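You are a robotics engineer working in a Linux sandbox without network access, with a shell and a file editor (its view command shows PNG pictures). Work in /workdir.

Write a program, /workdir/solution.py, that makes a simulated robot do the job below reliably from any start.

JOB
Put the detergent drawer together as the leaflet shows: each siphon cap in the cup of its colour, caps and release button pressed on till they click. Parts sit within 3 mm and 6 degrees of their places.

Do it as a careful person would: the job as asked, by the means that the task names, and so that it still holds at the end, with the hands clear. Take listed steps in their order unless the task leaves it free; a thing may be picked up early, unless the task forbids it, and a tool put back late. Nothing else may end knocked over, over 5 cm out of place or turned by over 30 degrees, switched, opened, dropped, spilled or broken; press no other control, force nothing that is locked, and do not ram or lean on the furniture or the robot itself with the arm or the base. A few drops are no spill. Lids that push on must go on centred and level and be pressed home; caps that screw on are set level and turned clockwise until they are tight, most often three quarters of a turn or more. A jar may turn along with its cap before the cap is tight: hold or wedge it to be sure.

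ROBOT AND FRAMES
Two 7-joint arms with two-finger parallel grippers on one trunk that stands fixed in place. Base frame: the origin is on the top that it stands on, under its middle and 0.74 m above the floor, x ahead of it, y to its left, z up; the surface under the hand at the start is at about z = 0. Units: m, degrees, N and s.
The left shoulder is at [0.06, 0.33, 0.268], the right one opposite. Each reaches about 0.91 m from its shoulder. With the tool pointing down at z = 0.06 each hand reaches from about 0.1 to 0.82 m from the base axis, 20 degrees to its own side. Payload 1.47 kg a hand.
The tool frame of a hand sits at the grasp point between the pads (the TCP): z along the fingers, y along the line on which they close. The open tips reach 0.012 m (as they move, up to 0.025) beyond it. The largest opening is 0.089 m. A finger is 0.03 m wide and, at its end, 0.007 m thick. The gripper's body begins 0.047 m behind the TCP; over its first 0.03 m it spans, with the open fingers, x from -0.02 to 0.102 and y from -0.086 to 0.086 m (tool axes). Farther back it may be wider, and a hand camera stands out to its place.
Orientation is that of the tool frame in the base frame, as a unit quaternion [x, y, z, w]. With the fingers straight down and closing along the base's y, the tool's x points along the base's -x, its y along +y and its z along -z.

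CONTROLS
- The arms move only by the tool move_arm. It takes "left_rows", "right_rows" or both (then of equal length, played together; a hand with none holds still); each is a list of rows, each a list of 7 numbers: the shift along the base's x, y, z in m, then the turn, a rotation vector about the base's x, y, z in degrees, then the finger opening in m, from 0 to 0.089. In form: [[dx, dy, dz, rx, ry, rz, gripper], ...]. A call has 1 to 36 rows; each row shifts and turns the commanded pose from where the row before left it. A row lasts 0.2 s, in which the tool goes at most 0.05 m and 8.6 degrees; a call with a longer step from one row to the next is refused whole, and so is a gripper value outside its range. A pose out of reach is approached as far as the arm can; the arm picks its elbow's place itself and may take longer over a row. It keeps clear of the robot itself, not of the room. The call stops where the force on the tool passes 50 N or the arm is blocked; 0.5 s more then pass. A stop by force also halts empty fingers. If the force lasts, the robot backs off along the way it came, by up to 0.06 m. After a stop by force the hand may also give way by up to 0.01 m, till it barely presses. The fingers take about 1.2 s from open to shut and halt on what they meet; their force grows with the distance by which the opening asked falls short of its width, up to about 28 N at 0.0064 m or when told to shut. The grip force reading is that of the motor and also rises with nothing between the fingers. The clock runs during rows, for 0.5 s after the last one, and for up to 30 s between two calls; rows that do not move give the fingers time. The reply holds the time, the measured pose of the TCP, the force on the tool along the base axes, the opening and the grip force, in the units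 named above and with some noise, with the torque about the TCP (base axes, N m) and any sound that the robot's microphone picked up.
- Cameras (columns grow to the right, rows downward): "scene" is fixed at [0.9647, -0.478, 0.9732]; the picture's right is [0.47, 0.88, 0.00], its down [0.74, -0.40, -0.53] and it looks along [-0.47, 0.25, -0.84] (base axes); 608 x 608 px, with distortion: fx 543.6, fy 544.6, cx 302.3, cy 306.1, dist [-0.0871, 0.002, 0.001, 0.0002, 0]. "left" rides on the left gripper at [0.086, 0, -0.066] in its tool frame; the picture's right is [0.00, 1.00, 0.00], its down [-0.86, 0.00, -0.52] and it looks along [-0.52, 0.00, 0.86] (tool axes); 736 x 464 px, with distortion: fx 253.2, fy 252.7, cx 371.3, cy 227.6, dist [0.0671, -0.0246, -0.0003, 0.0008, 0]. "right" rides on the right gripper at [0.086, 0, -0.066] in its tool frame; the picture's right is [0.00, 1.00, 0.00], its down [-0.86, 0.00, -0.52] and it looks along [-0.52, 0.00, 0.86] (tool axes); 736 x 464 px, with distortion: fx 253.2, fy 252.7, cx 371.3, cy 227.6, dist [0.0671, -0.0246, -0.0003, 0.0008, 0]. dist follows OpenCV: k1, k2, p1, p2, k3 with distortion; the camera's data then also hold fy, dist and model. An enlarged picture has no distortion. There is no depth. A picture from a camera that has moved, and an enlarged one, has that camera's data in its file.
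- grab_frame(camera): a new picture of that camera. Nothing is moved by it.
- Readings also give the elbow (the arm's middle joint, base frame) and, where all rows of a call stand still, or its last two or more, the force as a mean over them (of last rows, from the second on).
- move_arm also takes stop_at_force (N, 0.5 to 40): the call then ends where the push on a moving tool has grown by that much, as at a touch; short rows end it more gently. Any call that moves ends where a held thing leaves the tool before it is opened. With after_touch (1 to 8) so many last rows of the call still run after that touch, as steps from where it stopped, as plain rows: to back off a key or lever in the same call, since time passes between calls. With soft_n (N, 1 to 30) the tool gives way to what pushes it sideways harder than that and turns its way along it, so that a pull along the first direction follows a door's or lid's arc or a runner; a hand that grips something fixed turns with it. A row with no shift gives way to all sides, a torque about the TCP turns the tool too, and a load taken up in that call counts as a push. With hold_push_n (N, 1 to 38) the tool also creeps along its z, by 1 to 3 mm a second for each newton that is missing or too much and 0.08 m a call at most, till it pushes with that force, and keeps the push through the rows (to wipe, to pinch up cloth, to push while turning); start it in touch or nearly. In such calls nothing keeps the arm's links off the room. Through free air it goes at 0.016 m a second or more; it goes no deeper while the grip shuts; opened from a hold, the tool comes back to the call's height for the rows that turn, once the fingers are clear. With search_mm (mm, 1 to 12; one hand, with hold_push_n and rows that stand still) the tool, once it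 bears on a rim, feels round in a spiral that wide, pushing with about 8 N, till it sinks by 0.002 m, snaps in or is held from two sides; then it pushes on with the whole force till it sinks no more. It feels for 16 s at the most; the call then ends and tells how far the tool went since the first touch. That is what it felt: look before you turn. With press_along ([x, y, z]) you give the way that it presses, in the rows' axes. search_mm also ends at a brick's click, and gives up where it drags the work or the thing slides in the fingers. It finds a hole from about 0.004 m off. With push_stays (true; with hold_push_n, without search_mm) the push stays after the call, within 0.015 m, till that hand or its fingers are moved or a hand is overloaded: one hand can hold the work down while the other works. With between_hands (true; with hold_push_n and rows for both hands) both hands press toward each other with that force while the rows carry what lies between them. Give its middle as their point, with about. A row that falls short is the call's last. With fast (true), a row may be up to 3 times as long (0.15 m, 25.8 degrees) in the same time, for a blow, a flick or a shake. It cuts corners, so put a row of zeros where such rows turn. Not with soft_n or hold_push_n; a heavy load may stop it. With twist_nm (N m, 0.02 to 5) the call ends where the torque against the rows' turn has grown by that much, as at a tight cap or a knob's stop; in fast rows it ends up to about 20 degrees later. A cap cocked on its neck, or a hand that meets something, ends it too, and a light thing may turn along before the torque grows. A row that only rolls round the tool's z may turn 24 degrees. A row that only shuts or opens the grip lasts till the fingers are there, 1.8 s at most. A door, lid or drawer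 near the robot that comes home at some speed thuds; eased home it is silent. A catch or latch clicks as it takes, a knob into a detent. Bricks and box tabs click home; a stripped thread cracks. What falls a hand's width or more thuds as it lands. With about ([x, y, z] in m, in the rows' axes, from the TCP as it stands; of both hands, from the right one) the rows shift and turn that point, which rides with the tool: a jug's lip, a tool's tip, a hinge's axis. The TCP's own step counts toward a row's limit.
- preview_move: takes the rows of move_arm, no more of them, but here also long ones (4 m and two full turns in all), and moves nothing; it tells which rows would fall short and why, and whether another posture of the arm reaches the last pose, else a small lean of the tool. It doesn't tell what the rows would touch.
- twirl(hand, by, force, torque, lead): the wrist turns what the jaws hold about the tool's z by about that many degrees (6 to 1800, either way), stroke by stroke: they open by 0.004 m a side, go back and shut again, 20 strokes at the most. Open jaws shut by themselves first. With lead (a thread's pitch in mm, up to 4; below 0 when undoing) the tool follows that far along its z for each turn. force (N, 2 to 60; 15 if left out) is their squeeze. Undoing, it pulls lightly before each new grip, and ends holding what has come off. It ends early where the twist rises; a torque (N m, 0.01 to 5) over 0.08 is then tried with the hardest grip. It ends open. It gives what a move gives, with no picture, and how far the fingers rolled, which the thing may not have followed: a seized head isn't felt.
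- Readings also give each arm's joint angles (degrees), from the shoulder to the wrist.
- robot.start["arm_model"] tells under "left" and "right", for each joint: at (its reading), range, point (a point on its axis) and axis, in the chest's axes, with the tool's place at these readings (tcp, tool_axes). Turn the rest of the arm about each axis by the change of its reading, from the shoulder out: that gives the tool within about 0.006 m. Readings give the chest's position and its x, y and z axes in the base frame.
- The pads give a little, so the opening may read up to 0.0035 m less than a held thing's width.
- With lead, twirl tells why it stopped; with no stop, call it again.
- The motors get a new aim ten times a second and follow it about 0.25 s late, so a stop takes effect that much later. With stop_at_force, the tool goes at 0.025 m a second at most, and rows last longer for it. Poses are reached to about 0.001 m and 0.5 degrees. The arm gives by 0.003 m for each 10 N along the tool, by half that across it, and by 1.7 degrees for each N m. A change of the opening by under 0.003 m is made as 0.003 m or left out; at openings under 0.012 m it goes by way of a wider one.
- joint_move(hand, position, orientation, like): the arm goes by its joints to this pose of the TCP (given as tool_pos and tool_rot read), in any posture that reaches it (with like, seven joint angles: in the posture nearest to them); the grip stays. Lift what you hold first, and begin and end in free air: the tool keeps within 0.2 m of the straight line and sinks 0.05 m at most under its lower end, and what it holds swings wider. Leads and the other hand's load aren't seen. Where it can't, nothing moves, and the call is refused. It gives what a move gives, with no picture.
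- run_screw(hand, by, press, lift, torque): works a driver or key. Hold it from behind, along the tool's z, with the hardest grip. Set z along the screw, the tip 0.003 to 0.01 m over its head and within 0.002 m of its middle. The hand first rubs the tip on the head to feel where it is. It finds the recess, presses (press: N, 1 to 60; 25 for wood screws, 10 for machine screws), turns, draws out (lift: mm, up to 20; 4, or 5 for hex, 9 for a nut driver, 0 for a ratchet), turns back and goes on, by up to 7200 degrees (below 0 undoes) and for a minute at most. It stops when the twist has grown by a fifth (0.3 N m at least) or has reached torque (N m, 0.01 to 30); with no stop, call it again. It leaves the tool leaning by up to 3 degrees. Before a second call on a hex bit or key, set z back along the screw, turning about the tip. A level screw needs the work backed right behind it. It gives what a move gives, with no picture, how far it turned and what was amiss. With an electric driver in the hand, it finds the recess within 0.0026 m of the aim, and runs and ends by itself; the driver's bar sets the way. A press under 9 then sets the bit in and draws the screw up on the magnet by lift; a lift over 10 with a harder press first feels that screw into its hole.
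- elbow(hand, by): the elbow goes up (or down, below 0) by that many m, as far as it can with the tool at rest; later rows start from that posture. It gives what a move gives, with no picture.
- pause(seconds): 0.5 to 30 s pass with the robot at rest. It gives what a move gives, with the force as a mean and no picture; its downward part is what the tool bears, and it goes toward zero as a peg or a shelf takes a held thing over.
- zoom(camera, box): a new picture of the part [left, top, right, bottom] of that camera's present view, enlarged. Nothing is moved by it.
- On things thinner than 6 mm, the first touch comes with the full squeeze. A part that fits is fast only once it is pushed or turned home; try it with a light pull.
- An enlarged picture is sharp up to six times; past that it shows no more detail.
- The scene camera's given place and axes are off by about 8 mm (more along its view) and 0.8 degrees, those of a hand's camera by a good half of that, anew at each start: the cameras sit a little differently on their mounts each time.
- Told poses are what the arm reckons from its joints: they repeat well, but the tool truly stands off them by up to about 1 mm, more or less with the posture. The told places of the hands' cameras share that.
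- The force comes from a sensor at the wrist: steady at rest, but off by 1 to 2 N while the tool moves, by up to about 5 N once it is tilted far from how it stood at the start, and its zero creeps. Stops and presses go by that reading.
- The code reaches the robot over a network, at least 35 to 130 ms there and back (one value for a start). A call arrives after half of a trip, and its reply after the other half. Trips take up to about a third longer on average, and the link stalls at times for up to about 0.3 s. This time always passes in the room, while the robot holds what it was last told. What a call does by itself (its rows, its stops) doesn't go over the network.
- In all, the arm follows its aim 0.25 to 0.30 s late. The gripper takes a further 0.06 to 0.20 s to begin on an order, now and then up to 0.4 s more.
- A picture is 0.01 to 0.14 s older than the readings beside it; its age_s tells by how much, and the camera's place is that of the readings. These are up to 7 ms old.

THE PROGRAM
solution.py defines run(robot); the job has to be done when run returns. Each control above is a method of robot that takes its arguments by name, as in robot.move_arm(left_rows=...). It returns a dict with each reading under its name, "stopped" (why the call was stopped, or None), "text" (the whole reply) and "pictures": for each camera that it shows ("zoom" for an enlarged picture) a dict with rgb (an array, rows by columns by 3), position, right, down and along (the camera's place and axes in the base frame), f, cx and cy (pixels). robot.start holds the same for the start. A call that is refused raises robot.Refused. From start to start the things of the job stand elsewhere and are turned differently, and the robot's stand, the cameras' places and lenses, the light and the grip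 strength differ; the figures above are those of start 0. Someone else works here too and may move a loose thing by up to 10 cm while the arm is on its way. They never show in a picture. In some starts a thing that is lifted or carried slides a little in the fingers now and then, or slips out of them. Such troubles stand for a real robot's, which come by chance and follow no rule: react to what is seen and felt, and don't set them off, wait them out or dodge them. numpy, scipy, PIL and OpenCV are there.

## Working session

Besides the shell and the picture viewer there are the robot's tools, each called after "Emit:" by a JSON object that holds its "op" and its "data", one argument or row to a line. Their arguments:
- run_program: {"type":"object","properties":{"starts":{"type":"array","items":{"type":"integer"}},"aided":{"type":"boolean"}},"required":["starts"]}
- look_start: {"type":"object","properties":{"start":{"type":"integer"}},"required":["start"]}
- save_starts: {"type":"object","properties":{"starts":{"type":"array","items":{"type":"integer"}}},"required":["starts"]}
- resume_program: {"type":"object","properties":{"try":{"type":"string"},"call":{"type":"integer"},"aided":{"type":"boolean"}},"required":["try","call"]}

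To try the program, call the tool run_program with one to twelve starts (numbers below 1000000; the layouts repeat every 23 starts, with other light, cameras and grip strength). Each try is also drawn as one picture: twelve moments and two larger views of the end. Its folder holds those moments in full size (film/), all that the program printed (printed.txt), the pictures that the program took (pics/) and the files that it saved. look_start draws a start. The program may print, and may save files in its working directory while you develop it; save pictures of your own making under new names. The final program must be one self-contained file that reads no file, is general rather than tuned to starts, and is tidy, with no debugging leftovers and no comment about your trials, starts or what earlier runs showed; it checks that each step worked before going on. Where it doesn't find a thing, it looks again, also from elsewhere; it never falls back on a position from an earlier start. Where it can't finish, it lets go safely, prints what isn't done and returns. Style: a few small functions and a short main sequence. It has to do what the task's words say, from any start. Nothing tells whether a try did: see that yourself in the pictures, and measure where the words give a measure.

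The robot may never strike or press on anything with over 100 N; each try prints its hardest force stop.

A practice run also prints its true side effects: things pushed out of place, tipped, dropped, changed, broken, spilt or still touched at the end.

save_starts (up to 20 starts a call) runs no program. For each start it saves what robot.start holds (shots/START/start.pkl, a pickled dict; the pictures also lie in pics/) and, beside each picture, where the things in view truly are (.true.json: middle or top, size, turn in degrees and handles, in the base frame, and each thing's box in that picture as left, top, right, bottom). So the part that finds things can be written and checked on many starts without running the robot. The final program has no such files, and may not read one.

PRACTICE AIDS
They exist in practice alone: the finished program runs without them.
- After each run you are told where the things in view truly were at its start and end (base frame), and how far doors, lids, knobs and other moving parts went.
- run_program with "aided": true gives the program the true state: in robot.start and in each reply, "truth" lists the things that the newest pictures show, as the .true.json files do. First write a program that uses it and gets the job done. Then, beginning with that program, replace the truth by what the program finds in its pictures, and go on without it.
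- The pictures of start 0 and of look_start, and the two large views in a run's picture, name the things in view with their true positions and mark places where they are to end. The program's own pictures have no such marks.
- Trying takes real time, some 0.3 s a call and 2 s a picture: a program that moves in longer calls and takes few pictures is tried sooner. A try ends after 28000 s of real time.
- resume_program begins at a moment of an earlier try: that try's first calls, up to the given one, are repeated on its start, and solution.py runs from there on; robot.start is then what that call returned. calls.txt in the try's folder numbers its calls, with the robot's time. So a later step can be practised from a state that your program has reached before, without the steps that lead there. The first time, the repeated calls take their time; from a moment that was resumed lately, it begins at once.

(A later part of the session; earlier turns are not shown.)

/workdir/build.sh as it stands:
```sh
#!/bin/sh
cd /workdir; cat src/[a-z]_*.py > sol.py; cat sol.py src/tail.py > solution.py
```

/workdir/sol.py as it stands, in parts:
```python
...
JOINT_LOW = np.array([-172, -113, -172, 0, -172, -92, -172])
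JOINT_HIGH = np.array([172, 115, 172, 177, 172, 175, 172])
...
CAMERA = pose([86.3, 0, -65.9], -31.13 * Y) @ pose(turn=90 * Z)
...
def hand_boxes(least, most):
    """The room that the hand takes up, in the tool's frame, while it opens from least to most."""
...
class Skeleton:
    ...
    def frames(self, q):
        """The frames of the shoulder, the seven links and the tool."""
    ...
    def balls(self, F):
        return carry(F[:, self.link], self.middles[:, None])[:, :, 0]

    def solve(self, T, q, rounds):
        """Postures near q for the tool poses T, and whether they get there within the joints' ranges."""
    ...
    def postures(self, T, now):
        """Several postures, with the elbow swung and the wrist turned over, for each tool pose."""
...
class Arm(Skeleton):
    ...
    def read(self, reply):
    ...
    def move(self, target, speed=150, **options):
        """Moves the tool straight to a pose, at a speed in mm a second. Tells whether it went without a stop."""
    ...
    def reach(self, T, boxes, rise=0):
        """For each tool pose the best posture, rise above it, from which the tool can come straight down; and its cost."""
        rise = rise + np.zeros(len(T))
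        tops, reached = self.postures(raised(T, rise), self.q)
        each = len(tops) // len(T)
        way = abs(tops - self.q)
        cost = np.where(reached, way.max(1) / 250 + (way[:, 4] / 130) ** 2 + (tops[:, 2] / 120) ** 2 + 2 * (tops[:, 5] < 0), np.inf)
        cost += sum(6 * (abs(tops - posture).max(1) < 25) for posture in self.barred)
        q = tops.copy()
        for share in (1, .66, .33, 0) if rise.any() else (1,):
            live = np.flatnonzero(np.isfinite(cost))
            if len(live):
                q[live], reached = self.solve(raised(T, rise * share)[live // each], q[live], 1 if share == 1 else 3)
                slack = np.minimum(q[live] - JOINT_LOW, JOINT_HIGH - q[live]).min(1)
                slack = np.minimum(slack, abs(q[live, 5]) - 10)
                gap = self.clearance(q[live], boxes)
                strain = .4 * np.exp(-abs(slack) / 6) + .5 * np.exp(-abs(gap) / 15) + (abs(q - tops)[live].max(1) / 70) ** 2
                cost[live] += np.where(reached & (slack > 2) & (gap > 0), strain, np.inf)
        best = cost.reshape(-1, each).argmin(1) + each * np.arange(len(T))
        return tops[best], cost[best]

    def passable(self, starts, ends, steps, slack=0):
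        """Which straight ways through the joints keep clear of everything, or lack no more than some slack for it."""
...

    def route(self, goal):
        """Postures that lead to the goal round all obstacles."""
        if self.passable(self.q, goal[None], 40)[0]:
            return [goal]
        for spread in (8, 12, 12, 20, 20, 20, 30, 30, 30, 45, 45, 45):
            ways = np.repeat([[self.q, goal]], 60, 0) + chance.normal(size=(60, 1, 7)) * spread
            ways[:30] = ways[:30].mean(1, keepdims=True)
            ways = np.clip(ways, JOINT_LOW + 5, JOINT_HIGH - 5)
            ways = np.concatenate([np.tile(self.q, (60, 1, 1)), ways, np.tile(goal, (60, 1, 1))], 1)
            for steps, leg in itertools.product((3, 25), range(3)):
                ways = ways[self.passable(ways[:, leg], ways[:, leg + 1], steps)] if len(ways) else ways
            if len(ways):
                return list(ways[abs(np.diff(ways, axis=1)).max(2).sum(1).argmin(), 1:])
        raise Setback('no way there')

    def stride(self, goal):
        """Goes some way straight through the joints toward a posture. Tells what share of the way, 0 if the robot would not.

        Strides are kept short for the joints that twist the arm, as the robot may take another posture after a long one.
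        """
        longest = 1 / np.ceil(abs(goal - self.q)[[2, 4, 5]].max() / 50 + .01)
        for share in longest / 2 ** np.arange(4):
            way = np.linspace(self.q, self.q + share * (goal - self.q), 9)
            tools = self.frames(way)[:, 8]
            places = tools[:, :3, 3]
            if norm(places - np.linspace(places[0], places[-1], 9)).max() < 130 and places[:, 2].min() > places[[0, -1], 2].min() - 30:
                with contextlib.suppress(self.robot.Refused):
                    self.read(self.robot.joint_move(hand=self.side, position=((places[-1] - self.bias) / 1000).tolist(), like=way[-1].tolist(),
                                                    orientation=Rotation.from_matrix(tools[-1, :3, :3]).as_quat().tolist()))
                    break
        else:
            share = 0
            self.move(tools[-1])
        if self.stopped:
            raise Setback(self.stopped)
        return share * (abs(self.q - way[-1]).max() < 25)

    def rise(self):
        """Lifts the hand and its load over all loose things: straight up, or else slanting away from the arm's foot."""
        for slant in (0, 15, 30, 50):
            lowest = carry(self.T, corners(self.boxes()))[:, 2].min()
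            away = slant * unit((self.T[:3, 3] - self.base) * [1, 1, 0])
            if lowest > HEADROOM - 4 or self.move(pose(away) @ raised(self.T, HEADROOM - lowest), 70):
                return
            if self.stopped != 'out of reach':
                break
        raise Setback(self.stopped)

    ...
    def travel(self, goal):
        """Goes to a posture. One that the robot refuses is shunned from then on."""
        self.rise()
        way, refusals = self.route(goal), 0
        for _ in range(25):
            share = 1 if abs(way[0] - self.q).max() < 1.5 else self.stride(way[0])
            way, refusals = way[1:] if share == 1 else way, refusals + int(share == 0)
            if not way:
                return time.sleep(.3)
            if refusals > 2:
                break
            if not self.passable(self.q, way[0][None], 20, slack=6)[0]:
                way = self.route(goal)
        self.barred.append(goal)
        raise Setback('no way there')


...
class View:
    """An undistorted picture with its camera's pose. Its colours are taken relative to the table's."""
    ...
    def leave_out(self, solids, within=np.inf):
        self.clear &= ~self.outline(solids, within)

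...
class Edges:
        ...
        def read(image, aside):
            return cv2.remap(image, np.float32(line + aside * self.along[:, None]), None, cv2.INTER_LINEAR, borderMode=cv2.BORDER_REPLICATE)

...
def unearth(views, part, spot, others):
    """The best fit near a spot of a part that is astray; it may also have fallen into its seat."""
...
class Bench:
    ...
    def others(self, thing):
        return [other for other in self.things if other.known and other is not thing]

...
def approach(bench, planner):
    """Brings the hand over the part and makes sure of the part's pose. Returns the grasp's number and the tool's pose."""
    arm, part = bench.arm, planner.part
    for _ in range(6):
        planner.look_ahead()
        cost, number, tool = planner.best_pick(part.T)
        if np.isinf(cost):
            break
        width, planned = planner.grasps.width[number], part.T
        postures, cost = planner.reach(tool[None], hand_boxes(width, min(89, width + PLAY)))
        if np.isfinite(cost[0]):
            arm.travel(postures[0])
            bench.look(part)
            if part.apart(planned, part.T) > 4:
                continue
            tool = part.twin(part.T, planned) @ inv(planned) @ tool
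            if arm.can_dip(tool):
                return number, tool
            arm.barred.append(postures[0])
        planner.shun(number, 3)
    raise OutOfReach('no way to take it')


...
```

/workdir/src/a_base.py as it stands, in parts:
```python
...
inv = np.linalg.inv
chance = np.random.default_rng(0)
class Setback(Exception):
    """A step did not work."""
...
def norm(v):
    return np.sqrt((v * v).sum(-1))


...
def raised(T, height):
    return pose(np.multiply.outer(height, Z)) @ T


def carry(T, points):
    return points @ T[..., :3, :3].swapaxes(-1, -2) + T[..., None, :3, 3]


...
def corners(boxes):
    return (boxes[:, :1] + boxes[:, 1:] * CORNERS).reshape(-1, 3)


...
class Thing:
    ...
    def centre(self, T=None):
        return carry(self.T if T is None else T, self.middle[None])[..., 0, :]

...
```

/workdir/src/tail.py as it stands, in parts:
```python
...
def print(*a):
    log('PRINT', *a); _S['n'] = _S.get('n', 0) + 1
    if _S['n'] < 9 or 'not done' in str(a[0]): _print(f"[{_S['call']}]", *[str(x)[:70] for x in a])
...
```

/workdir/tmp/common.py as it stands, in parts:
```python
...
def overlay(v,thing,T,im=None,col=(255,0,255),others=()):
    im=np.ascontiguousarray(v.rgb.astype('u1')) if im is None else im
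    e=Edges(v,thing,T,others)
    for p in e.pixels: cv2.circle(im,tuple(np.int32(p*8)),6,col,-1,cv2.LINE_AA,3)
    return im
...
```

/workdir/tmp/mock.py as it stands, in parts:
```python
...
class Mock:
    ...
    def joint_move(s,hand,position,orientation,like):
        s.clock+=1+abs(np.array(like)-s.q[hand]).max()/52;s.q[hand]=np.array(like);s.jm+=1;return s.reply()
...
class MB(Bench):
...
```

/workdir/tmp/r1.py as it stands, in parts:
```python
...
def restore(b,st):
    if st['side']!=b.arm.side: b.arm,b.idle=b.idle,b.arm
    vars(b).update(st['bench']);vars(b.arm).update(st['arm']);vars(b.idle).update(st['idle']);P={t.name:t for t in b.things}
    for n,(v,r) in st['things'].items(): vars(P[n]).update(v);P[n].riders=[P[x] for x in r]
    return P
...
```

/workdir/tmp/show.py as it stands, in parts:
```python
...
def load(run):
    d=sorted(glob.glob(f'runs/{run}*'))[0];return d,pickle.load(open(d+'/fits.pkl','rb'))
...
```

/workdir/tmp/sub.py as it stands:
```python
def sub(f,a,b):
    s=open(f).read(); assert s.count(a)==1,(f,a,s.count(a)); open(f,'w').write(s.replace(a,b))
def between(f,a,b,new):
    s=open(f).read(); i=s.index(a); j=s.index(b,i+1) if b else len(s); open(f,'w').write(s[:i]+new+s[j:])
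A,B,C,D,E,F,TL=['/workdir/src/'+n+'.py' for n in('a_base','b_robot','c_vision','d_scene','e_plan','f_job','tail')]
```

```bash
cd /workdir && W=190 tmp/lg 024_start0 222 275 | grep -v "fit \|rec " | cut -c1-190; ls runs/024_start9/pics | tail -3; cat runs/024_start9/pics/138_zoom.json | head -c 600
```

```text
[222 339 975] joint_move r dq8.2 q[44 1 -29 127 98 -44 -12] -> p [558.2 -430. 314.5] F [0.3 0.3 -0.4] w88.5 g0.0 
[223 342 980] joint_move r dq16.9 q[10 0 -53 110 68 -39 -24] LIKE[27. -2. -69. 110. 68. -40. -26.] -> p [337.4 -858.5 546.5] F [0.9 -0.1 0.2] w88.5 g0.2 
[224 344 984] joint_move r dq17.0 q[10 -1 -53 110 68 -39 -24] LIKE[27. -2. -69. 110. 68. -40. -26.] -> p [335.4 -859.3 546.7] F [0.8 -0.1 -0.2] w88.5 g0.0 
[225 346 989] joint_move r dq13.1 q[35 -1 -21 137 106 -48 -20] LIKE[49. -1. -33. 137. 105. -49. -19.] -> p [475.5 -454.7 245.5] F [0.2 -0.1 -0.2] w88.5 g0.1 
[226 346 989] joint_move REFUSED it found no way there; nothing moved [87. -2. -14. 165. 143. -58. -14.]
[227 348 992] joint_move r dq12.3 q[49 -1 -5 151 124 -53 -17] LIKE[61. -1. -17. 151. 124. -53. -17.] -> p [351.9 -328.4 159.4] F [0.5 0.7 -0.6] w88.5 g0.2 
[228 353 1005] joint_move r dq6.3 q[52 7 -15 85 99 -41 -65] -> p [638.6 -154.3 589.5] F [0.5 0.1 -0.4] w88.5 g0.0 
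[229 354 1008] joint_move r dq6.3 q[52 7 -15 85 99 -41 -65] -> p [637.8 -154.2 589.3] F [0. 0.3 -0.2] w88.5 g0.1 
[230 356 1013] joint_move r dq11.6 q[58 2 -3 125 121 -50 -39] LIKE[69. 2. -14. 125. 121. -49. -39.] -> p [454. -126.7 255.8] F [0. 0.2 -0.2] w88.5 g0.0 
[231 356 1014] joint_move REFUSED it found no way there; nothing moved [87. -2. -14. 165. 143. -58. -14.]
[232 357 1016] joint_move r dq11.2 q[61 0 3 145 131 -53 -26] LIKE[72. 0. -8. 145. 132. -54. -27.] -> p [325.9 -206.7 162.] F [-0.4 -0.1 0.1] w88.5 g0.2 
[233 361 1026] joint_move r dq4.6 q[78 6 -26 136 86 -52 -33] -> p [506.4 -141.4 279.3] F [0.4 -0.1 -0.2] w88.5 g0.0 
[234 363 1030] joint_move r dq3.3 q[102 12 -60 128 41 -51 -38] -> p [570.1 -31.5 457.3] F [0.3 -0.2 -0.8] w88.5 g0.0 
[235 364 1031] joint_move r dq3.3 q[102 12 -60 128 42 -51 -39] -> p [570.1 -31.1 457.1] F [0.1 0.1 -0.7] w88.5 g0.0 
[236 365 1035] joint_move r dq4.7 q[92 7 -40 140 74 -54 -30] -> p [512. -126.1 299.4] F [0. 0.1 -0.7] w88.5 g0.0 
[237 367 1038] joint_move r dq5.2 q[94 2 -32 153 108 -55 -22] -> p [381.3 -227.5 183.8] F [0.3 0.1 -0.2] w88.5 g0.0 
[238 372 1052] joint_move r dq2.9 q[89 16 -37 120 77 -50 -38] -> p [555.9 -40.5 370.] F [0.4 -0.3 -0.6] w88.5 g0.1 
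[239 374 1056] joint_move r dq1.2 q[88 32 -47 87 48 -43 -55] -> p [563.5 130.7 616.5] F [0.1 0.1 -0.5] w88.5 g0.1 
[239 374 1056] PRINT green cap: no way there
[239 374 1056] RECOVER
[239 374 1056] PICK_UP
[239 374 1056] APPROACH
[240 380 1073] joint_move r dq2.9 q[55 0 -18 102 90 -55 -31] -> p [591.5 -236.2 548.5] F [0.2 0.5 -0.5] w88.5 g0.0 
[241 381 1075] joint_move r dq2.9 q[55 0 -18 102 90 -55 -31] -> p [591.3 -236.5 549.3] F [0.3 0.3 -0.4] w88.5 g0.1 
[242 383 1079] joint_move r dq13.1 q[61 -2 -6 134 116 -56 -24] LIKE[48. -1. 7. 134. 117. -56. -23.] -> p [433.4 -186.4 256.6] F [0.3 0.5 -0.1] w88.5 g0.0 
[243 383 1079] joint_move REFUSED it found no way there; nothing moved [41. -2. 32. 165. 144. -57. -16.]
[244 385 1082] joint_move r dq13.5 q[64 -2 0 150 129 -57 -19] LIKE[51. -2. 13. 149. 130. -56. -20.] -> p [319.9 -238.6 169.9] F [0.5 0.2 -0.5] w88.5 g0.1 
[245 389 1092] joint_move r dq1.3 q[65 11 10 102 124 -33 -28] -> p [364.9 171.9 318.4] F [0.4 0.2 -0.6] w88.5 g0.1 
[246 391 1096] joint_move r dq4.2 q[64 22 22 55 116 -9 -32] -> p [282.3 359.1 668.1] F [0.6 0.8 -0.4] w88.5 g0.0 
[247 392 1099] joint_move r dq3.0 q[40 22 56 70 132 -9 -30] -> p [208.4 366.9 571.5] F [0.5 0.2 -0.6] w88.5 g0.0 
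[248 395 1105] joint_move r dq0.7 q[40 10 44 117 138 -33 -23] -> p [236.3 121.5 190.9] F [0.4 -0.1 -0.3] w88.5 g0.1 
[249 399 1115] joint_move r dq2.0 q[18 -46 49 104 114 -45 -16] -> p [185.3 -34.1 733.] F [0.2 -0.1 -0.8] w88.5 g0.1 
[250 401 1117] joint_move r dq1.9 q[18 -46 50 104 114 -45 -16] -> p [183.8 -33.9 734.1] F [0.4 -0.2 -0.9] w88.5 g0.0 
[251 402 1121] joint_move r dq1.0 q[30 -24 40 135 128 -51 -15] -> p [339.4 -100.5 356.1] F [0.5 -0.1 -0.7] w88.5 g0.0 
[252 402 1121] joint_move REFUSED it found no way there; nothing moved [41. -2. 32. 165. 144. -57. -16.]
[253 404 1124] joint_move r dq0.5 q[35 -13 36 150 136 -54 -15] -> p [297.8 -200.5 202.7] F [0. 0.3 -0.4] w88.5 g0.1 
[254 407 1133] joint_move r dq0.9 q[49 -26 4 134 105 -33 -18] -> p [456.5 -118.2 435.] F [0.6 -0.2 -0.6] w88.5 g0.0 
[255 409 1136] joint_move r dq2.3 q[63 -40 -28 118 72 -12 -17] -> p [538.3 -255.2 677.7] F [-0.1 -0.2 -0.6] w88.5 g0.1 
[256 410 1138] joint_move r dq2.3 q[63 -40 -28 118 72 -13 -18] -> p [538.3 -256.1 677.9] F [1. -0.2 -0.6] w88.5 g0.2 
[257 412 1141] joint_move r dq1.5 q[50 -21 3 142 107 -34 -16] -> p [444. -135.5 322.7] F [0.4 -0.3 -0.8] w88.5 g0.1 
[258 412 1142] joint_move REFUSED it found no way there; nothing moved [41. -2. 32. 165. 144. -57. -16.]
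[259 413 1144] joint_move r dq0.7 q[45 -12 18 154 125 -46 -15] -> p [339.4 -212.2 178.5] F [0.3 -0.3 -0.3] w88.5 g0.1 
[260 415 1151] joint_move r dq3.5 q[51 -16 27 131 113 -24 -7] -> p [304.9 89.3 358.7] F [0. 0.1 0.1] w88.5 g0.1 
[261 417 1154] joint_move r dq3.6 q[54 -21 40 108 103 -3 -2] -> p [46.8 222.7 622.7] F [-0.3 0.2 -0.7] w88.5 g0.1 
[262 418 1156] joint_move r dq1.0 q[52 -22 41 108 103 -1 -1] -> p [47.4 222.3 623.1] F [0.1 0. -0.8] w88.5 g0.0 
[263 419 1159] joint_move r dq1.5 q[47 -13 35 138 122 -28 -7] -> p [275.8 46.2 254.] F [0.1 0.3 -0.7] w88.5 g0.1 
[264 419 1160] joint_move REFUSED it found no way there; nothing moved [41. -2. 32. 165. 144. -57. -16.]
[265 420 1162] joint_move r dq2.0 q[46 -8 31 152 132 -42 -11] -> p [281. -145.2 147.] F [0.3 0.1 -0.1] w88.5 g0.1 
[266 425 1173] joint_move r dq1.7 q[10 17 65 79 108 -47 25] -> p [496. 113.6 510.8] F [0.4 0.3 -0.8] w88.5 g0.1 
[267 425 1174] joint_move r dq1.7 q[10 17 65 80 108 -46 25] -> p [495.5 113.8 510.4] F [0.5 0. -0.7] w88.5 g0.1 
[268 427 1177] joint_move r dq0.3 q[26 8 48 122 126 -52 5] -> p [354.1 -15.2 222.2] F [0.2 -0.5 -0.5] w88.5 g0.0 
[268 427 1177] PRINT green cap: no way there
[268 427 1178] RECOVER
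[268 427 1178] PICK_UP
[268 427 1178] APPROACH
[269 433 1191] joint_move r dq1.0 q[35 -12 8 140 142 -51 -42] -> p [357.1 -257.9 211.] F [0.6 -0.3 -0.5] w88.5 g0.0 
[270 435 1195] joint_move r dq1.0 q[48 -31 -35 158 158 -51 -87] -> p [220.2 -336.8 134.6] F [0.2 0.4 -0.3] w88.5 g0.1 
[270 435 1196] LOOK green cap
[270 435 1196] IDENTIFY ['green cap'] [224.6 -345.7 8.4]
[273 438 1204] mv r n9 d[-0. 0.1 -85.] r[0.1 -0. -0.1] o24.0 -> p [220.9 -336.6 50.1] F [0.2 0.1 -0.1] w23.5 g0.1 
[275 440 1210] mv r n6 d[-0.1 0.1 -23.9] r[0.1 -0.1 -0.1] o24.0 saf=5 -> p [220.9 -336.7 26.] F [0. -0.1 0.2] w23.5 g0.1 
135_zoom.png
138_zoom.json
138_zoom.png
{"position": [0.543, -0.4979, 0.2265], "right": [-0.7076, -0.7066, 0.0045], "down": [-0.6035, 0.6076, 0.5164], "along": [-0.3676, 0.3627, -0.8564], "f": 366.8, "cx": 368.9, "cy": 318.4, "age_s": 0.027}
```

View /workdir/runs/024_start0/film.png

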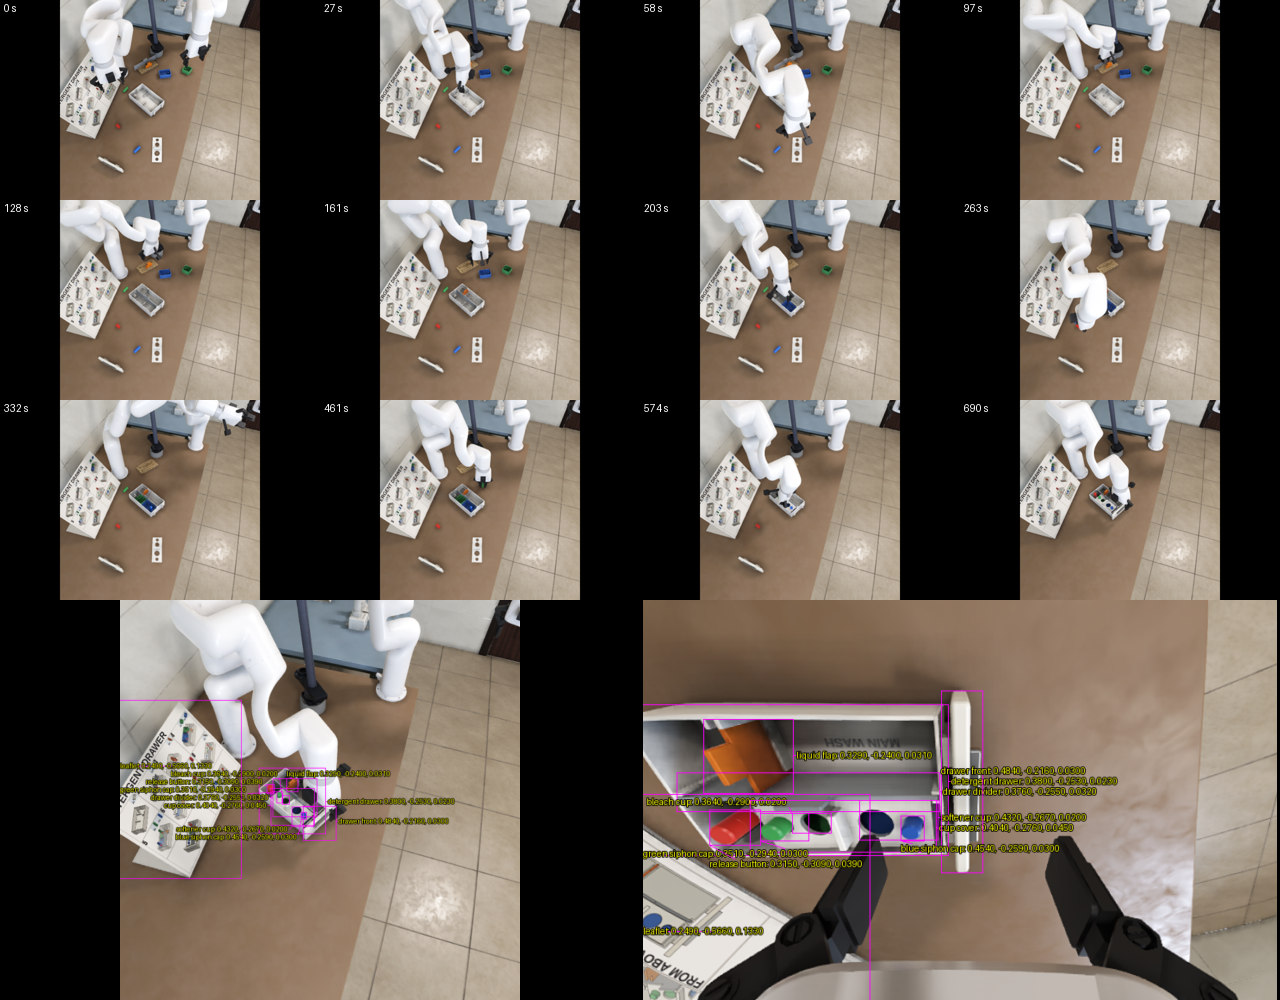

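```bash
cd /workdir && cat > tmp/e.py <<'E'
from sub import *
sub(B,"(tops[:, 2] / 120) ** 2 + 2 * (tops[:, 5] < 0), np.inf)\n        cost += sum(6 * (abs(tops - posture).max(1) < 25) for posture in self.barred)",
"(tops[:, 2] / 120) ** 2 + 6 * (tops[:, 5] < 0), np.inf)\n        for balls in self.barred:\n            cost += 6 * (norm(self.balls(self.frames(tops)) - balls).max(1) < 80)")
between(B,"    def route(self","    def rise(self",'''    def route(self, goal):
        """Postures that lead to the goal round all obstacles."""
        if self.passable(self.q, goal[None], 40)[0]:
            return [goal]
        ends = np.tile([self.q, goal], (60, 1))
        for spread in (3, 8, 12, 12, 20, 20, 20, 30, 30, 30, 45, 45, 45):
            higher = self.solve(raised(self.frames(ends)[:, 8], chance.uniform(0, 200, 120)), ends, 3)[0]
            ways = higher.reshape(60, 2, 7) + chance.normal(size=(60, 1, 7)) * spread
            ways[:20] = ways[:20].mean(1, keepdims=True)
            ways = np.concatenate([ends[::2, None], np.clip(ways, JOINT_LOW + 5, JOINT_HIGH - 5), ends[1::2, None]], 1)
            for steps, leg in itertools.product((3, 25), range(3)):
                ways = ways[self.passable(ways[:, leg], ways[:, leg + 1], steps)] if len(ways) else ways
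            if len(ways):
                legs = abs(np.diff(ways, axis=1)).max(2)
                best = (legs + 15 * (legs > 0)).sum(1).argmin()
                return list(ways[best, 1:][legs[best] > 0])
        raise Setback('no way there')

    def stride(self, goal):
        """Goes some way straight through the joints toward a posture. Tells whether it is there, and whether the robot balked.

        Strides are kept short for the joints that twist the arm, as the robot may take another posture after a long one.
        """
        longest, balked = 1 / np.ceil(abs(goal - self.q)[[2, 4, 5]].max() / 50 + .01), False
        for share in longest / 2 ** np.arange(4):
            way = np.linspace(self.q, self.q + share * (goal - self.q), 9)
            tools = self.frames(way)[:, 8]
            places = tools[:, :3, 3]
            if norm(places - np.linspace(places[0], places[-1], 9)).max() < 130 and places[:, 2].min() > places[[0, -1], 2].min() - 30:
                try:
                    self.read(self.robot.joint_move(hand=self.side, position=((places[-1] - self.bias) / 1000).tolist(), like=way[-1].tolist(),
                                                    orientation=Rotation.from_matrix(tools[-1, :3, :3]).as_quat().tolist()))
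                    break
                except self.robot.Refused:
                    balked = True
        else:
            self.move(tools[-1])
        if self.stopped:
            raise Setback(self.stopped)
        strayed = abs(self.q - way[-1]).max() > 25
        return share == 1 and not strayed, balked or strayed

    def bar(self, posture):
        """Shuns a posture from now on."""
        self.barred.append(self.balls(self.frames(posture)))

''')
between(B,"        way, refusals = self.route(goal), 0",None,'''        way, refusals = self.route(goal), 0
        for _ in range(20):
            there, balked = (True, False) if abs(way[0] - self.q).max() < 1.5 else self.stride(way[0])
            way, refusals = way[1:] if there else way, refusals + int(balked)
            if not way:
                return time.sleep(.3)
            if refusals > 2:
                break
            if not self.passable(self.q, way[0][None], 20, slack=6)[0]:
                way = self.route(goal)
        self.bar(goal)
        raise Setback('no way there')
''')
sub(F,"arm.barred.append(postures[0])","arm.bar(postures[0])")
E
python3 tmp/e.py; ./build.sh; cat > tmp/u1.py <<'E'
from show import *
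from r1 import restore
from mock import Mock,MB
import json
def raw_view(d,name,b):
    j=json.load(open(f'{d}/pics/{name}.json'));j['rgb']=cv2.imread(f'{d}/pics/{name}.png')[...,::-1]
    v=View(j,b.arm.mount,b.arm.cast);T=v.told@inv(CAMERA);v.raw=j['rgb']
    v.leave_out([carry(T,corners(box[None])) for box in (hand_boxes(89,89)+[0*Z,[.7]*3])[:-3]]);return v
def draw(views,part,T,others):
    ims=[cv2.resize(overlay(v,part,T,np.ascontiguousarray(v.raw.copy()),(255,0,255),others),(490,310)) for v in views]
    return np.hstack(ims)[...,::-1]
if __name__=='__main__':
  out=[]
  for run,s,spot in(('024_start9',9,[481.9,-437.3,18]),('024_start21',21,[224.7,124.5,18])):
    d='runs/'+run;f=max(glob.glob(d+'/state_*.pkl'),key=lambda f:int(f.split('_')[-1][:-4]));st=pickle.load(open(f,'rb'))
    b=MB(Mock(s));P=restore(b,st['bench']);part=P[st['part']];part.known=False
    views=[raw_view(d,os.path.basename(f)[:-4],b) for f in sorted(glob.glob(d+'/pics/*_zoom.png'))[-3:]]
    t0=time.process_time();r=unearth(views,part,np.array(spot),b.others(part));print(part.name,part.centre(r.T),r.T[:3,2],r.quality,r.evidence,time.process_time()-t0)
    out.append(draw(views,part,r.T,b.others(part)))
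  cv2.imwrite('tmp/v.png',np.vstack(out))
E
python3 tmp/u1.py
```

```text
Traceback (most recent call last):
  File "/workdir/tmp/u1.py", line 18, in <module>
    t0=time.process_time();r=unearth(views,part,np.array(spot),b.others(part));print(part.name,part.centre(r.T),r.T[:3,2],r.quality,r.evidence,time.process_time()-t0)
                             ~~~~~~~^^^^^^^^^^^^^^^^^^^^^^^^^^^^^^^^^^^^^^^^^^
  File "/workdir/sol.py", line 1005, in unearth
    tries = [(T, LOOSE) for T in Search(views, part, spot, others).candidates()]
                                 ~~~~~~~~~~~~~~~~~~~~~~~~~~~~~~~~~~~~~~~~~~~~^^
  File "/workdir/sol.py", line 993, in candidates
    scores = np.concatenate([self.score(T[k:k + 500], blur, rows) for k in range(0, len(T), 500)]).reshape(len(broods), -1)
                             ~~~~~~~~~~^^^^^^^^^^^^^^^^^^^^^^^^^^
  File "/workdir/sol.py", line 970, in score
    points, _, outline, shown = self.part.edges_facing(carry(inv(T), view.T[:3, 3]), rows)
                                ~~~~~~~~~~~~~~~~~~~~~~^^^^^^^^^^^^^^^^^^^^^^^^^^^^^^^^^^^^
  File "/workdir/sol.py", line 201, in edges_facing
    rays = unit(points - eyes)
                ~~~~~~~^~~~~~
ValueError: operands could not be broadcast together with shapes (130,3) (500,500,3) 
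```

```bash
cd /workdir && cat > tmp/e.py <<'E'
from sub import *
sub(A,"return carry(self.T if T is None else T, self.middle[None])[..., 0, :]","return carry(self.T if T is None else T, self.middle)[..., 0, :]")
sub(A,"    return points @ T[..., :3, :3].swapaxes(-1, -2)","    return np.atleast_2d(points) @ T[..., :3, :3].swapaxes(-1, -2)")
E
python3 tmp/e.py; ./build.sh; /usr/bin/time -v python3 tmp/u1.py 2>&1 | grep -v "^\s[A-LN-Z]" | head -20
```

```text
bash: line 179: /usr/bin/time: No such file or directory
```

```bash
cd /workdir && python3 tmp/u1.py 2>&1 | tail
```

```text
blue cup [ 475.1  -435.79   15.93] [0. 0. 1.] 0.9566108002031727 1508.0051224848405 19.477637700000002
cover [225.29 122.65   9.82] [-0.   -0.01  1.  ] 0.8664526024428127 1656.484399456292 18.580132818000003
```

```bash
cd /workdir && echo "dict(seed=0,p=.5,parts=['divider','flap','blue cup','green cup','blue cap','green cap','cover','button','front'],phases=['lift','way','over','aside','mouth'])" > tmp/drops.txt; python3 -c "
import numpy as np
D=eval(open('tmp/drops.txt').read())
for s in (1,3,4,7,8,10,12,14):
    rng=np.random.default_rng(s+D['seed']);print(s,{n:str(rng.choice(D['phases'])) for n in D['parts'] if rng.random()<D['p']})
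"; timeout 200 python3 tmp/p1.py "[0]" | cut -c1-150
```

```text
1 {'blue cup': 'mouth', 'green cup': 'mouth', 'blue cap': 'way', 'green cap': 'mouth', 'button': 'mouth'}
3 {'divider': 'lift', 'green cup': 'way', 'blue cap': 'aside', 'green cap': 'over', 'button': 'over'}
4 {'green cup': 'over', 'blue cap': 'aside', 'cover': 'aside'}
7 {'green cup': 'lift', 'green cap': 'way', 'front': 'mouth'}
8 {'divider': 'way', 'flap': 'mouth', 'blue cap': 'over', 'green cap': 'over', 'cover': 'over', 'button': 'over', 'front': 'lift'}
10 {'flap': 'aside', 'blue cup': 'mouth', 'blue cap': 'over', 'cover': 'aside'}
12 {'divider': 'mouth', 'flap': 'mouth', 'blue cup': 'over', 'green cup': 'way', 'green cap': 'lift', 'button': 'mouth'}
14 {'flap': 'lift', 'button': 'aside'}
== layout 0 right drawer [ 370.71 -257.2 ] idle [363.11 505.   380.  ] [  15.89  -30.11  -32.67  114.49  -15.72   91.47 -163.55]
  divider    cpu  2.5 t  25 jm2 pick w32 lean15 c2.5 on1.6 | seat h0 lean15 | press [-0. -0. 81.]
  flap       cpu  3.4 t  21 jm2 pick w24 lean15 c2.2 on2.5 | seat h6 lean15 | press [ 0.  0. 79.]
  blue cup   cpu  1.5 t  26 jm2 pick w3 lean0 c1.7 on0.7 | seat h0 lean0 | press [-24.   0.  51.]
  green cup  cpu  1.6 t  25 jm2 pick w8 lean0 c1.9 on1.3 | seat h0 lean0 | press [13.  0. 51.]
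  blue cap   cpu 13.9 t  39 jm6 pick w16 lean45 c1.9 on7.1 | down lean45 [ 525. -375.] | pick w16 lean0 c1.5 on1.0 | seat h0 lean0 | press [ 0.  0. 69
  green cap  cpu 24.3 t  59 jm10 pick w16 lean30 c2.1 on15.0 | down lean30 [ 300. -100.] | pick w16 lean45 c1.8 on9.4 | down lean45 [ 300. -100.] | pi
  cover      cpu  0.9 t  20 jm2 pick w6 lean0 c1.2 on0.7 | seat h0 lean0 | press [ 4.  0. 43.]
  button     cpu 14.9 t  38 jm6 pick w18 lean45 c3.8 on8.3 | down lean45 [ 450. -475.] | pick w18 lean0 c1.8 on1.9 | seat h3 lean0 | press [ 0.  0. 51
  front      cpu  1.4 t  24 jm3 pick w19 lean0 c1.9 on1.8 | seat h6 lean0 | press [-6. -0. 83.]
```

Emit:
{"op": "run_program", "data": {
  "starts": [3,4,8,10],
  "aided": true
}}

```text
start 3: the program ran to its end; ended at 495 s after 275 calls; force stops 0; side effects: none; picture: runs/025_start3/film.png
truly, at the start (base frame, m): detergent drawer middle [0.286, 0.342, 0.023], turned -102.0 degrees; drawer divider middle [0.163, -0.067, 0.036], turned -172.0 degrees; liquid flap middle [0.157, -0.023, 0.035], turned -82.0 degrees; softener cup middle [0.055, 0.177, 0.016], turned 107.0 degrees; bleach cup middle [0.344, 0.12, 0.016], turned -141.0 degrees; cup cover middle [0.39, 0.493, 0.009], turned -47.0 degrees; drawer front middle [0.574, 0.352, 0.029], turned -55.0 degrees; blue siphon cap middle [0.494, 0.383, 0.008], turned -13.0 degrees; green siphon cap middle [0.146, 0.124, 0.008], turned -178.0 degrees; release button middle [0.52, 0.449, 0.009], turned -49.0 degrees; leaflet middle [0.6, 0.158, 0.133], turned -138.0 degrees; slotted block middle [0.16, -0.045, 0.01], turned -172.0 degrees
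truly, at the end (base frame, m): detergent drawer middle [0.287, 0.341, 0.023], turned -101.0 degrees; drawer divider middle [0.286, 0.338, 0.032], turned -101.0 degrees; liquid flap middle [0.249, 0.304, 0.031], turned -101.0 degrees; softener cup middle [0.325, 0.379, 0.02], turned -101.0 degrees; bleach cup middle [0.311, 0.308, 0.02], turned -102.0 degrees; cup cover middle [0.39, 0.493, 0.009], turned -47.0 degrees; drawer front middle [0.574, 0.352, 0.029], turned -55.0 degrees; blue siphon cap middle [0.327, 0.388, 0.016], turned -67.0 degrees; green siphon cap middle [0.146, 0.124, 0.008], turned -178.0 degrees; release button middle [0.52, 0.449, 0.009], turned -49.0 degrees; cordless toothbrush middle [-0.451, -0.568, 0.143], turned -135.0 degrees
[58] divider: it has slipped out of the fingers
[171] green cup: it has slipped out of the fingers
[244] blue cap: it has slipped out of the fingers
[272] blue cap: no way to take it
[275] blue cap: no way there
[275] blue cap: no way to take it
[275] blue cap: no way to take it
[275] blue cap: no way to take it
[275] the blue cap could not be fitted; not done: blue cap, green cap, cover, button, front
clock 494.6 calls 275 pics 97 cpu 191 wall 1464

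start 4: the program ran to its end; ended at 914 s after 437 calls; force stops 0; side effects: none; picture: runs/025_start4/film.png
truly, at the start (base frame, m): detergent drawer middle [0.269, -0.5, 0.023], turned -11.0 degrees; drawer divider middle [0.654, -0.412, 0.036], turned -34.0 degrees; liquid flap middle [0.629, -0.449, 0.035], turned 56.0 degrees; softener cup middle [0.441, -0.671, 0.016], turned 180.0 degrees; bleach cup middle [0.56, -0.77, 0.016], turned 77.0 degrees; cup cover middle [0.151, -0.226, 0.009], turned -42.0 degrees; drawer front middle [0.001, -0.135, 0.029], turned -61.0 degrees; blue siphon cap middle [0.403, -0.335, 0.008], turned 76.0 degrees; green siphon cap middle [0.518, -0.373, 0.008], turned -73.0 degrees; release button middle [0.202, -0.122, 0.009], turned 136.0 degrees; leaflet middle [0.433, -0.068, 0.133], turned -58.0 degrees
truly, at the end (base frame, m): detergent drawer middle [0.27, -0.5, 0.023], turned -12.0 degrees; drawer divider middle [0.274, -0.502, 0.032], turned -12.0 degrees; liquid flap middle [0.307, -0.538, 0.031], turned -11.0 degrees; softener cup middle [0.232, -0.463, 0.02], turned -11.0 degrees; bleach cup middle [0.491, -0.548, 0.027], turned -15.0 degrees; cup cover middle [0.151, -0.226, 0.009], turned -42.0 degrees; drawer front middle [0.001, -0.135, 0.029], turned -61.0 degrees; blue siphon cap middle [0.403, -0.335, 0.008], turned 76.0 degrees; green siphon cap middle [0.518, -0.373, 0.008], turned -73.0 degrees; release button middle [0.202, -0.122, 0.009], turned 136.0 degrees; slotted block middle [0.642, -0.431, 0.01], turned -34.0 degrees; leaflet middle [0.433, -0.068, 0.133], turned -58.0 degrees
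[155] green cup: it has slipped out of the fingers
[195] green cup: the hand met something on its way down
[214] green cup: the hand met something on its way down
[231] green cup: the hand met something on its way down
[250] green cup: the hand met something on its way down
[267] green cup: the hand met something on its way down
[287] green cup: the hand met something on its way down
[304] green cup: the hand met something on its way down
[437] the green cup could not be fitted; not done: green cup, blue cap, green cap, cover, button, front
clock 913.9 calls 437 pics 159 cpu 283 wall 2290

start 8: the program ran to its end; ended at 1145 s after 686 calls; force stops 0; side effects: none; picture: runs/025_start8/film.png
truly, at the start (base frame, m): detergent drawer middle [0.225, -0.474, 0.023], turned -53.0 degrees; drawer divider middle [0.492, -0.487, 0.036], turned -53.0 degrees; liquid flap middle [0.457, -0.514, 0.035], turned 37.0 degrees; softener cup middle [0.377, -0.603, 0.016], turned 12.0 degrees; bleach cup middle [0.489, -0.692, 0.016], turned 107.0 degrees; cup cover middle [0.284, -0.274, 0.009], turned -124.0 degrees; drawer front middle [0.151, -0.159, 0.029], turned 118.0 degrees; blue siphon cap middle [0.447, -0.306, 0.008], turned 32.0 degrees; green siphon cap middle [0.404, -0.374, 0.008], turned 111.0 degrees; release button middle [0.375, -0.309, 0.009], turned -155.0 degrees; leaflet middle [0.54, -0.117, 0.133], turned -52.0 degrees; slotted block middle [0.474, -0.501, 0.01], turned -53.0 degrees
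truly, at the end (base frame, m): detergent drawer middle [0.227, -0.473, 0.023], turned -55.0 degrees; drawer divider middle [0.229, -0.475, 0.032], turned -55.0 degrees; liquid flap middle [0.228, -0.525, 0.031], turned -55.0 degrees; softener cup middle [0.225, -0.42, 0.02], turned -55.0 degrees; bleach cup middle [0.267, -0.478, 0.02], turned -54.0 degrees; cup cover middle [0.242, -0.444, 0.045], turned -55.0 degrees; drawer front middle [0.163, -0.383, 0.03], turned -55.0 degrees; blue siphon cap middle [0.212, -0.4, 0.03], turned -158.0 degrees; green siphon cap middle [0.275, -0.489, 0.03], turned 23.0 degrees; release button middle [0.298, -0.52, 0.039], turned -31.0 degrees; slotted block middle [0.473, -0.501, 0.01], turned -53.0 degrees; leaflet middle [0.54, -0.117, 0.133], turned -52.0 degrees
[53] divider: it has slipped out of the fingers
[106] flap: it has slipped out of the fingers
[192] blue cup: it has slipped out of the fingers
[297] blue cap: it has slipped out of the fingers
[351] green cap: it has slipped out of the fingers
[378] cover: it has slipped out of the fingers
[423] button: it has slipped out of the fingers
[449] front: it has slipped out of the fingers
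clock 1124.8 calls 686 pics 212 cpu 302 wall 3164

start 10: the program ran to its end; ended at 207 s after 112 calls; force stops 0; side effects: none; picture: runs/025_start10/film.png
truly, at the start (base frame, m): detergent drawer middle [0.361, -0.361, 0.023], turned 138.0 degrees; drawer divider middle [0.554, -0.51, 0.036], turned -44.0 degrees; liquid flap middle [0.523, -0.542, 0.035], turned 46.0 degrees; softener cup middle [0.23, -0.446, 0.016], turned -73.0 degrees; bleach cup middle [0.555, -0.668, 0.016], turned -127.0 degrees; cup cover middle [0.188, -0.15, 0.009], turned 48.0 degrees; blue siphon cap middle [0.507, -0.39, 0.008], turned 50.0 degrees; green siphon cap middle [0.291, -0.535, 0.008], turned -38.0 degrees; release button middle [0.333, -0.163, 0.009], turned -163.0 degrees; leaflet middle [0.549, -0.142, 0.133], turned -35.0 degrees; slotted block middle [0.538, -0.526, 0.01], turned -44.0 degrees
truly, at the end (base frame, m): detergent drawer middle [0.361, -0.361, 0.023], turned 138.0 degrees; drawer divider middle [0.359, -0.36, 0.032], turned -42.0 degrees; liquid flap middle [0.332, -0.298, 0.024], turned -111.0 degrees; softener cup middle [0.23, -0.446, 0.016], turned -73.0 degrees; bleach cup middle [0.555, -0.668, 0.016], turned -127.0 degrees; cup cover middle [0.188, -0.15, 0.009], turned 48.0 degrees; drawer front middle [0.052, -0.07, 0.029], turned -44.0 degrees; blue siphon cap middle [0.507, -0.39, 0.008], turned 50.0 degrees; green siphon cap middle [0.291, -0.535, 0.008], turned -38.0 degrees; release button middle [0.333, -0.163, 0.009], turned -163.0 degrees
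[84] flap: it has slipped out of the fingers
[96] flap: no way there
[112] flap: no way to take it
[112] flap: no way to take it
[112] flap: no way to take it
[112] flap: no way to take it
[112] flap: no way to take it
[112] flap: no way to take it
[112] the flap could not be fitted; not done: flap, blue cup, green cup, blue cap, green cap, cover, button, front
clock 207.3 calls 112 pics 42 cpu 92 wall 603
```

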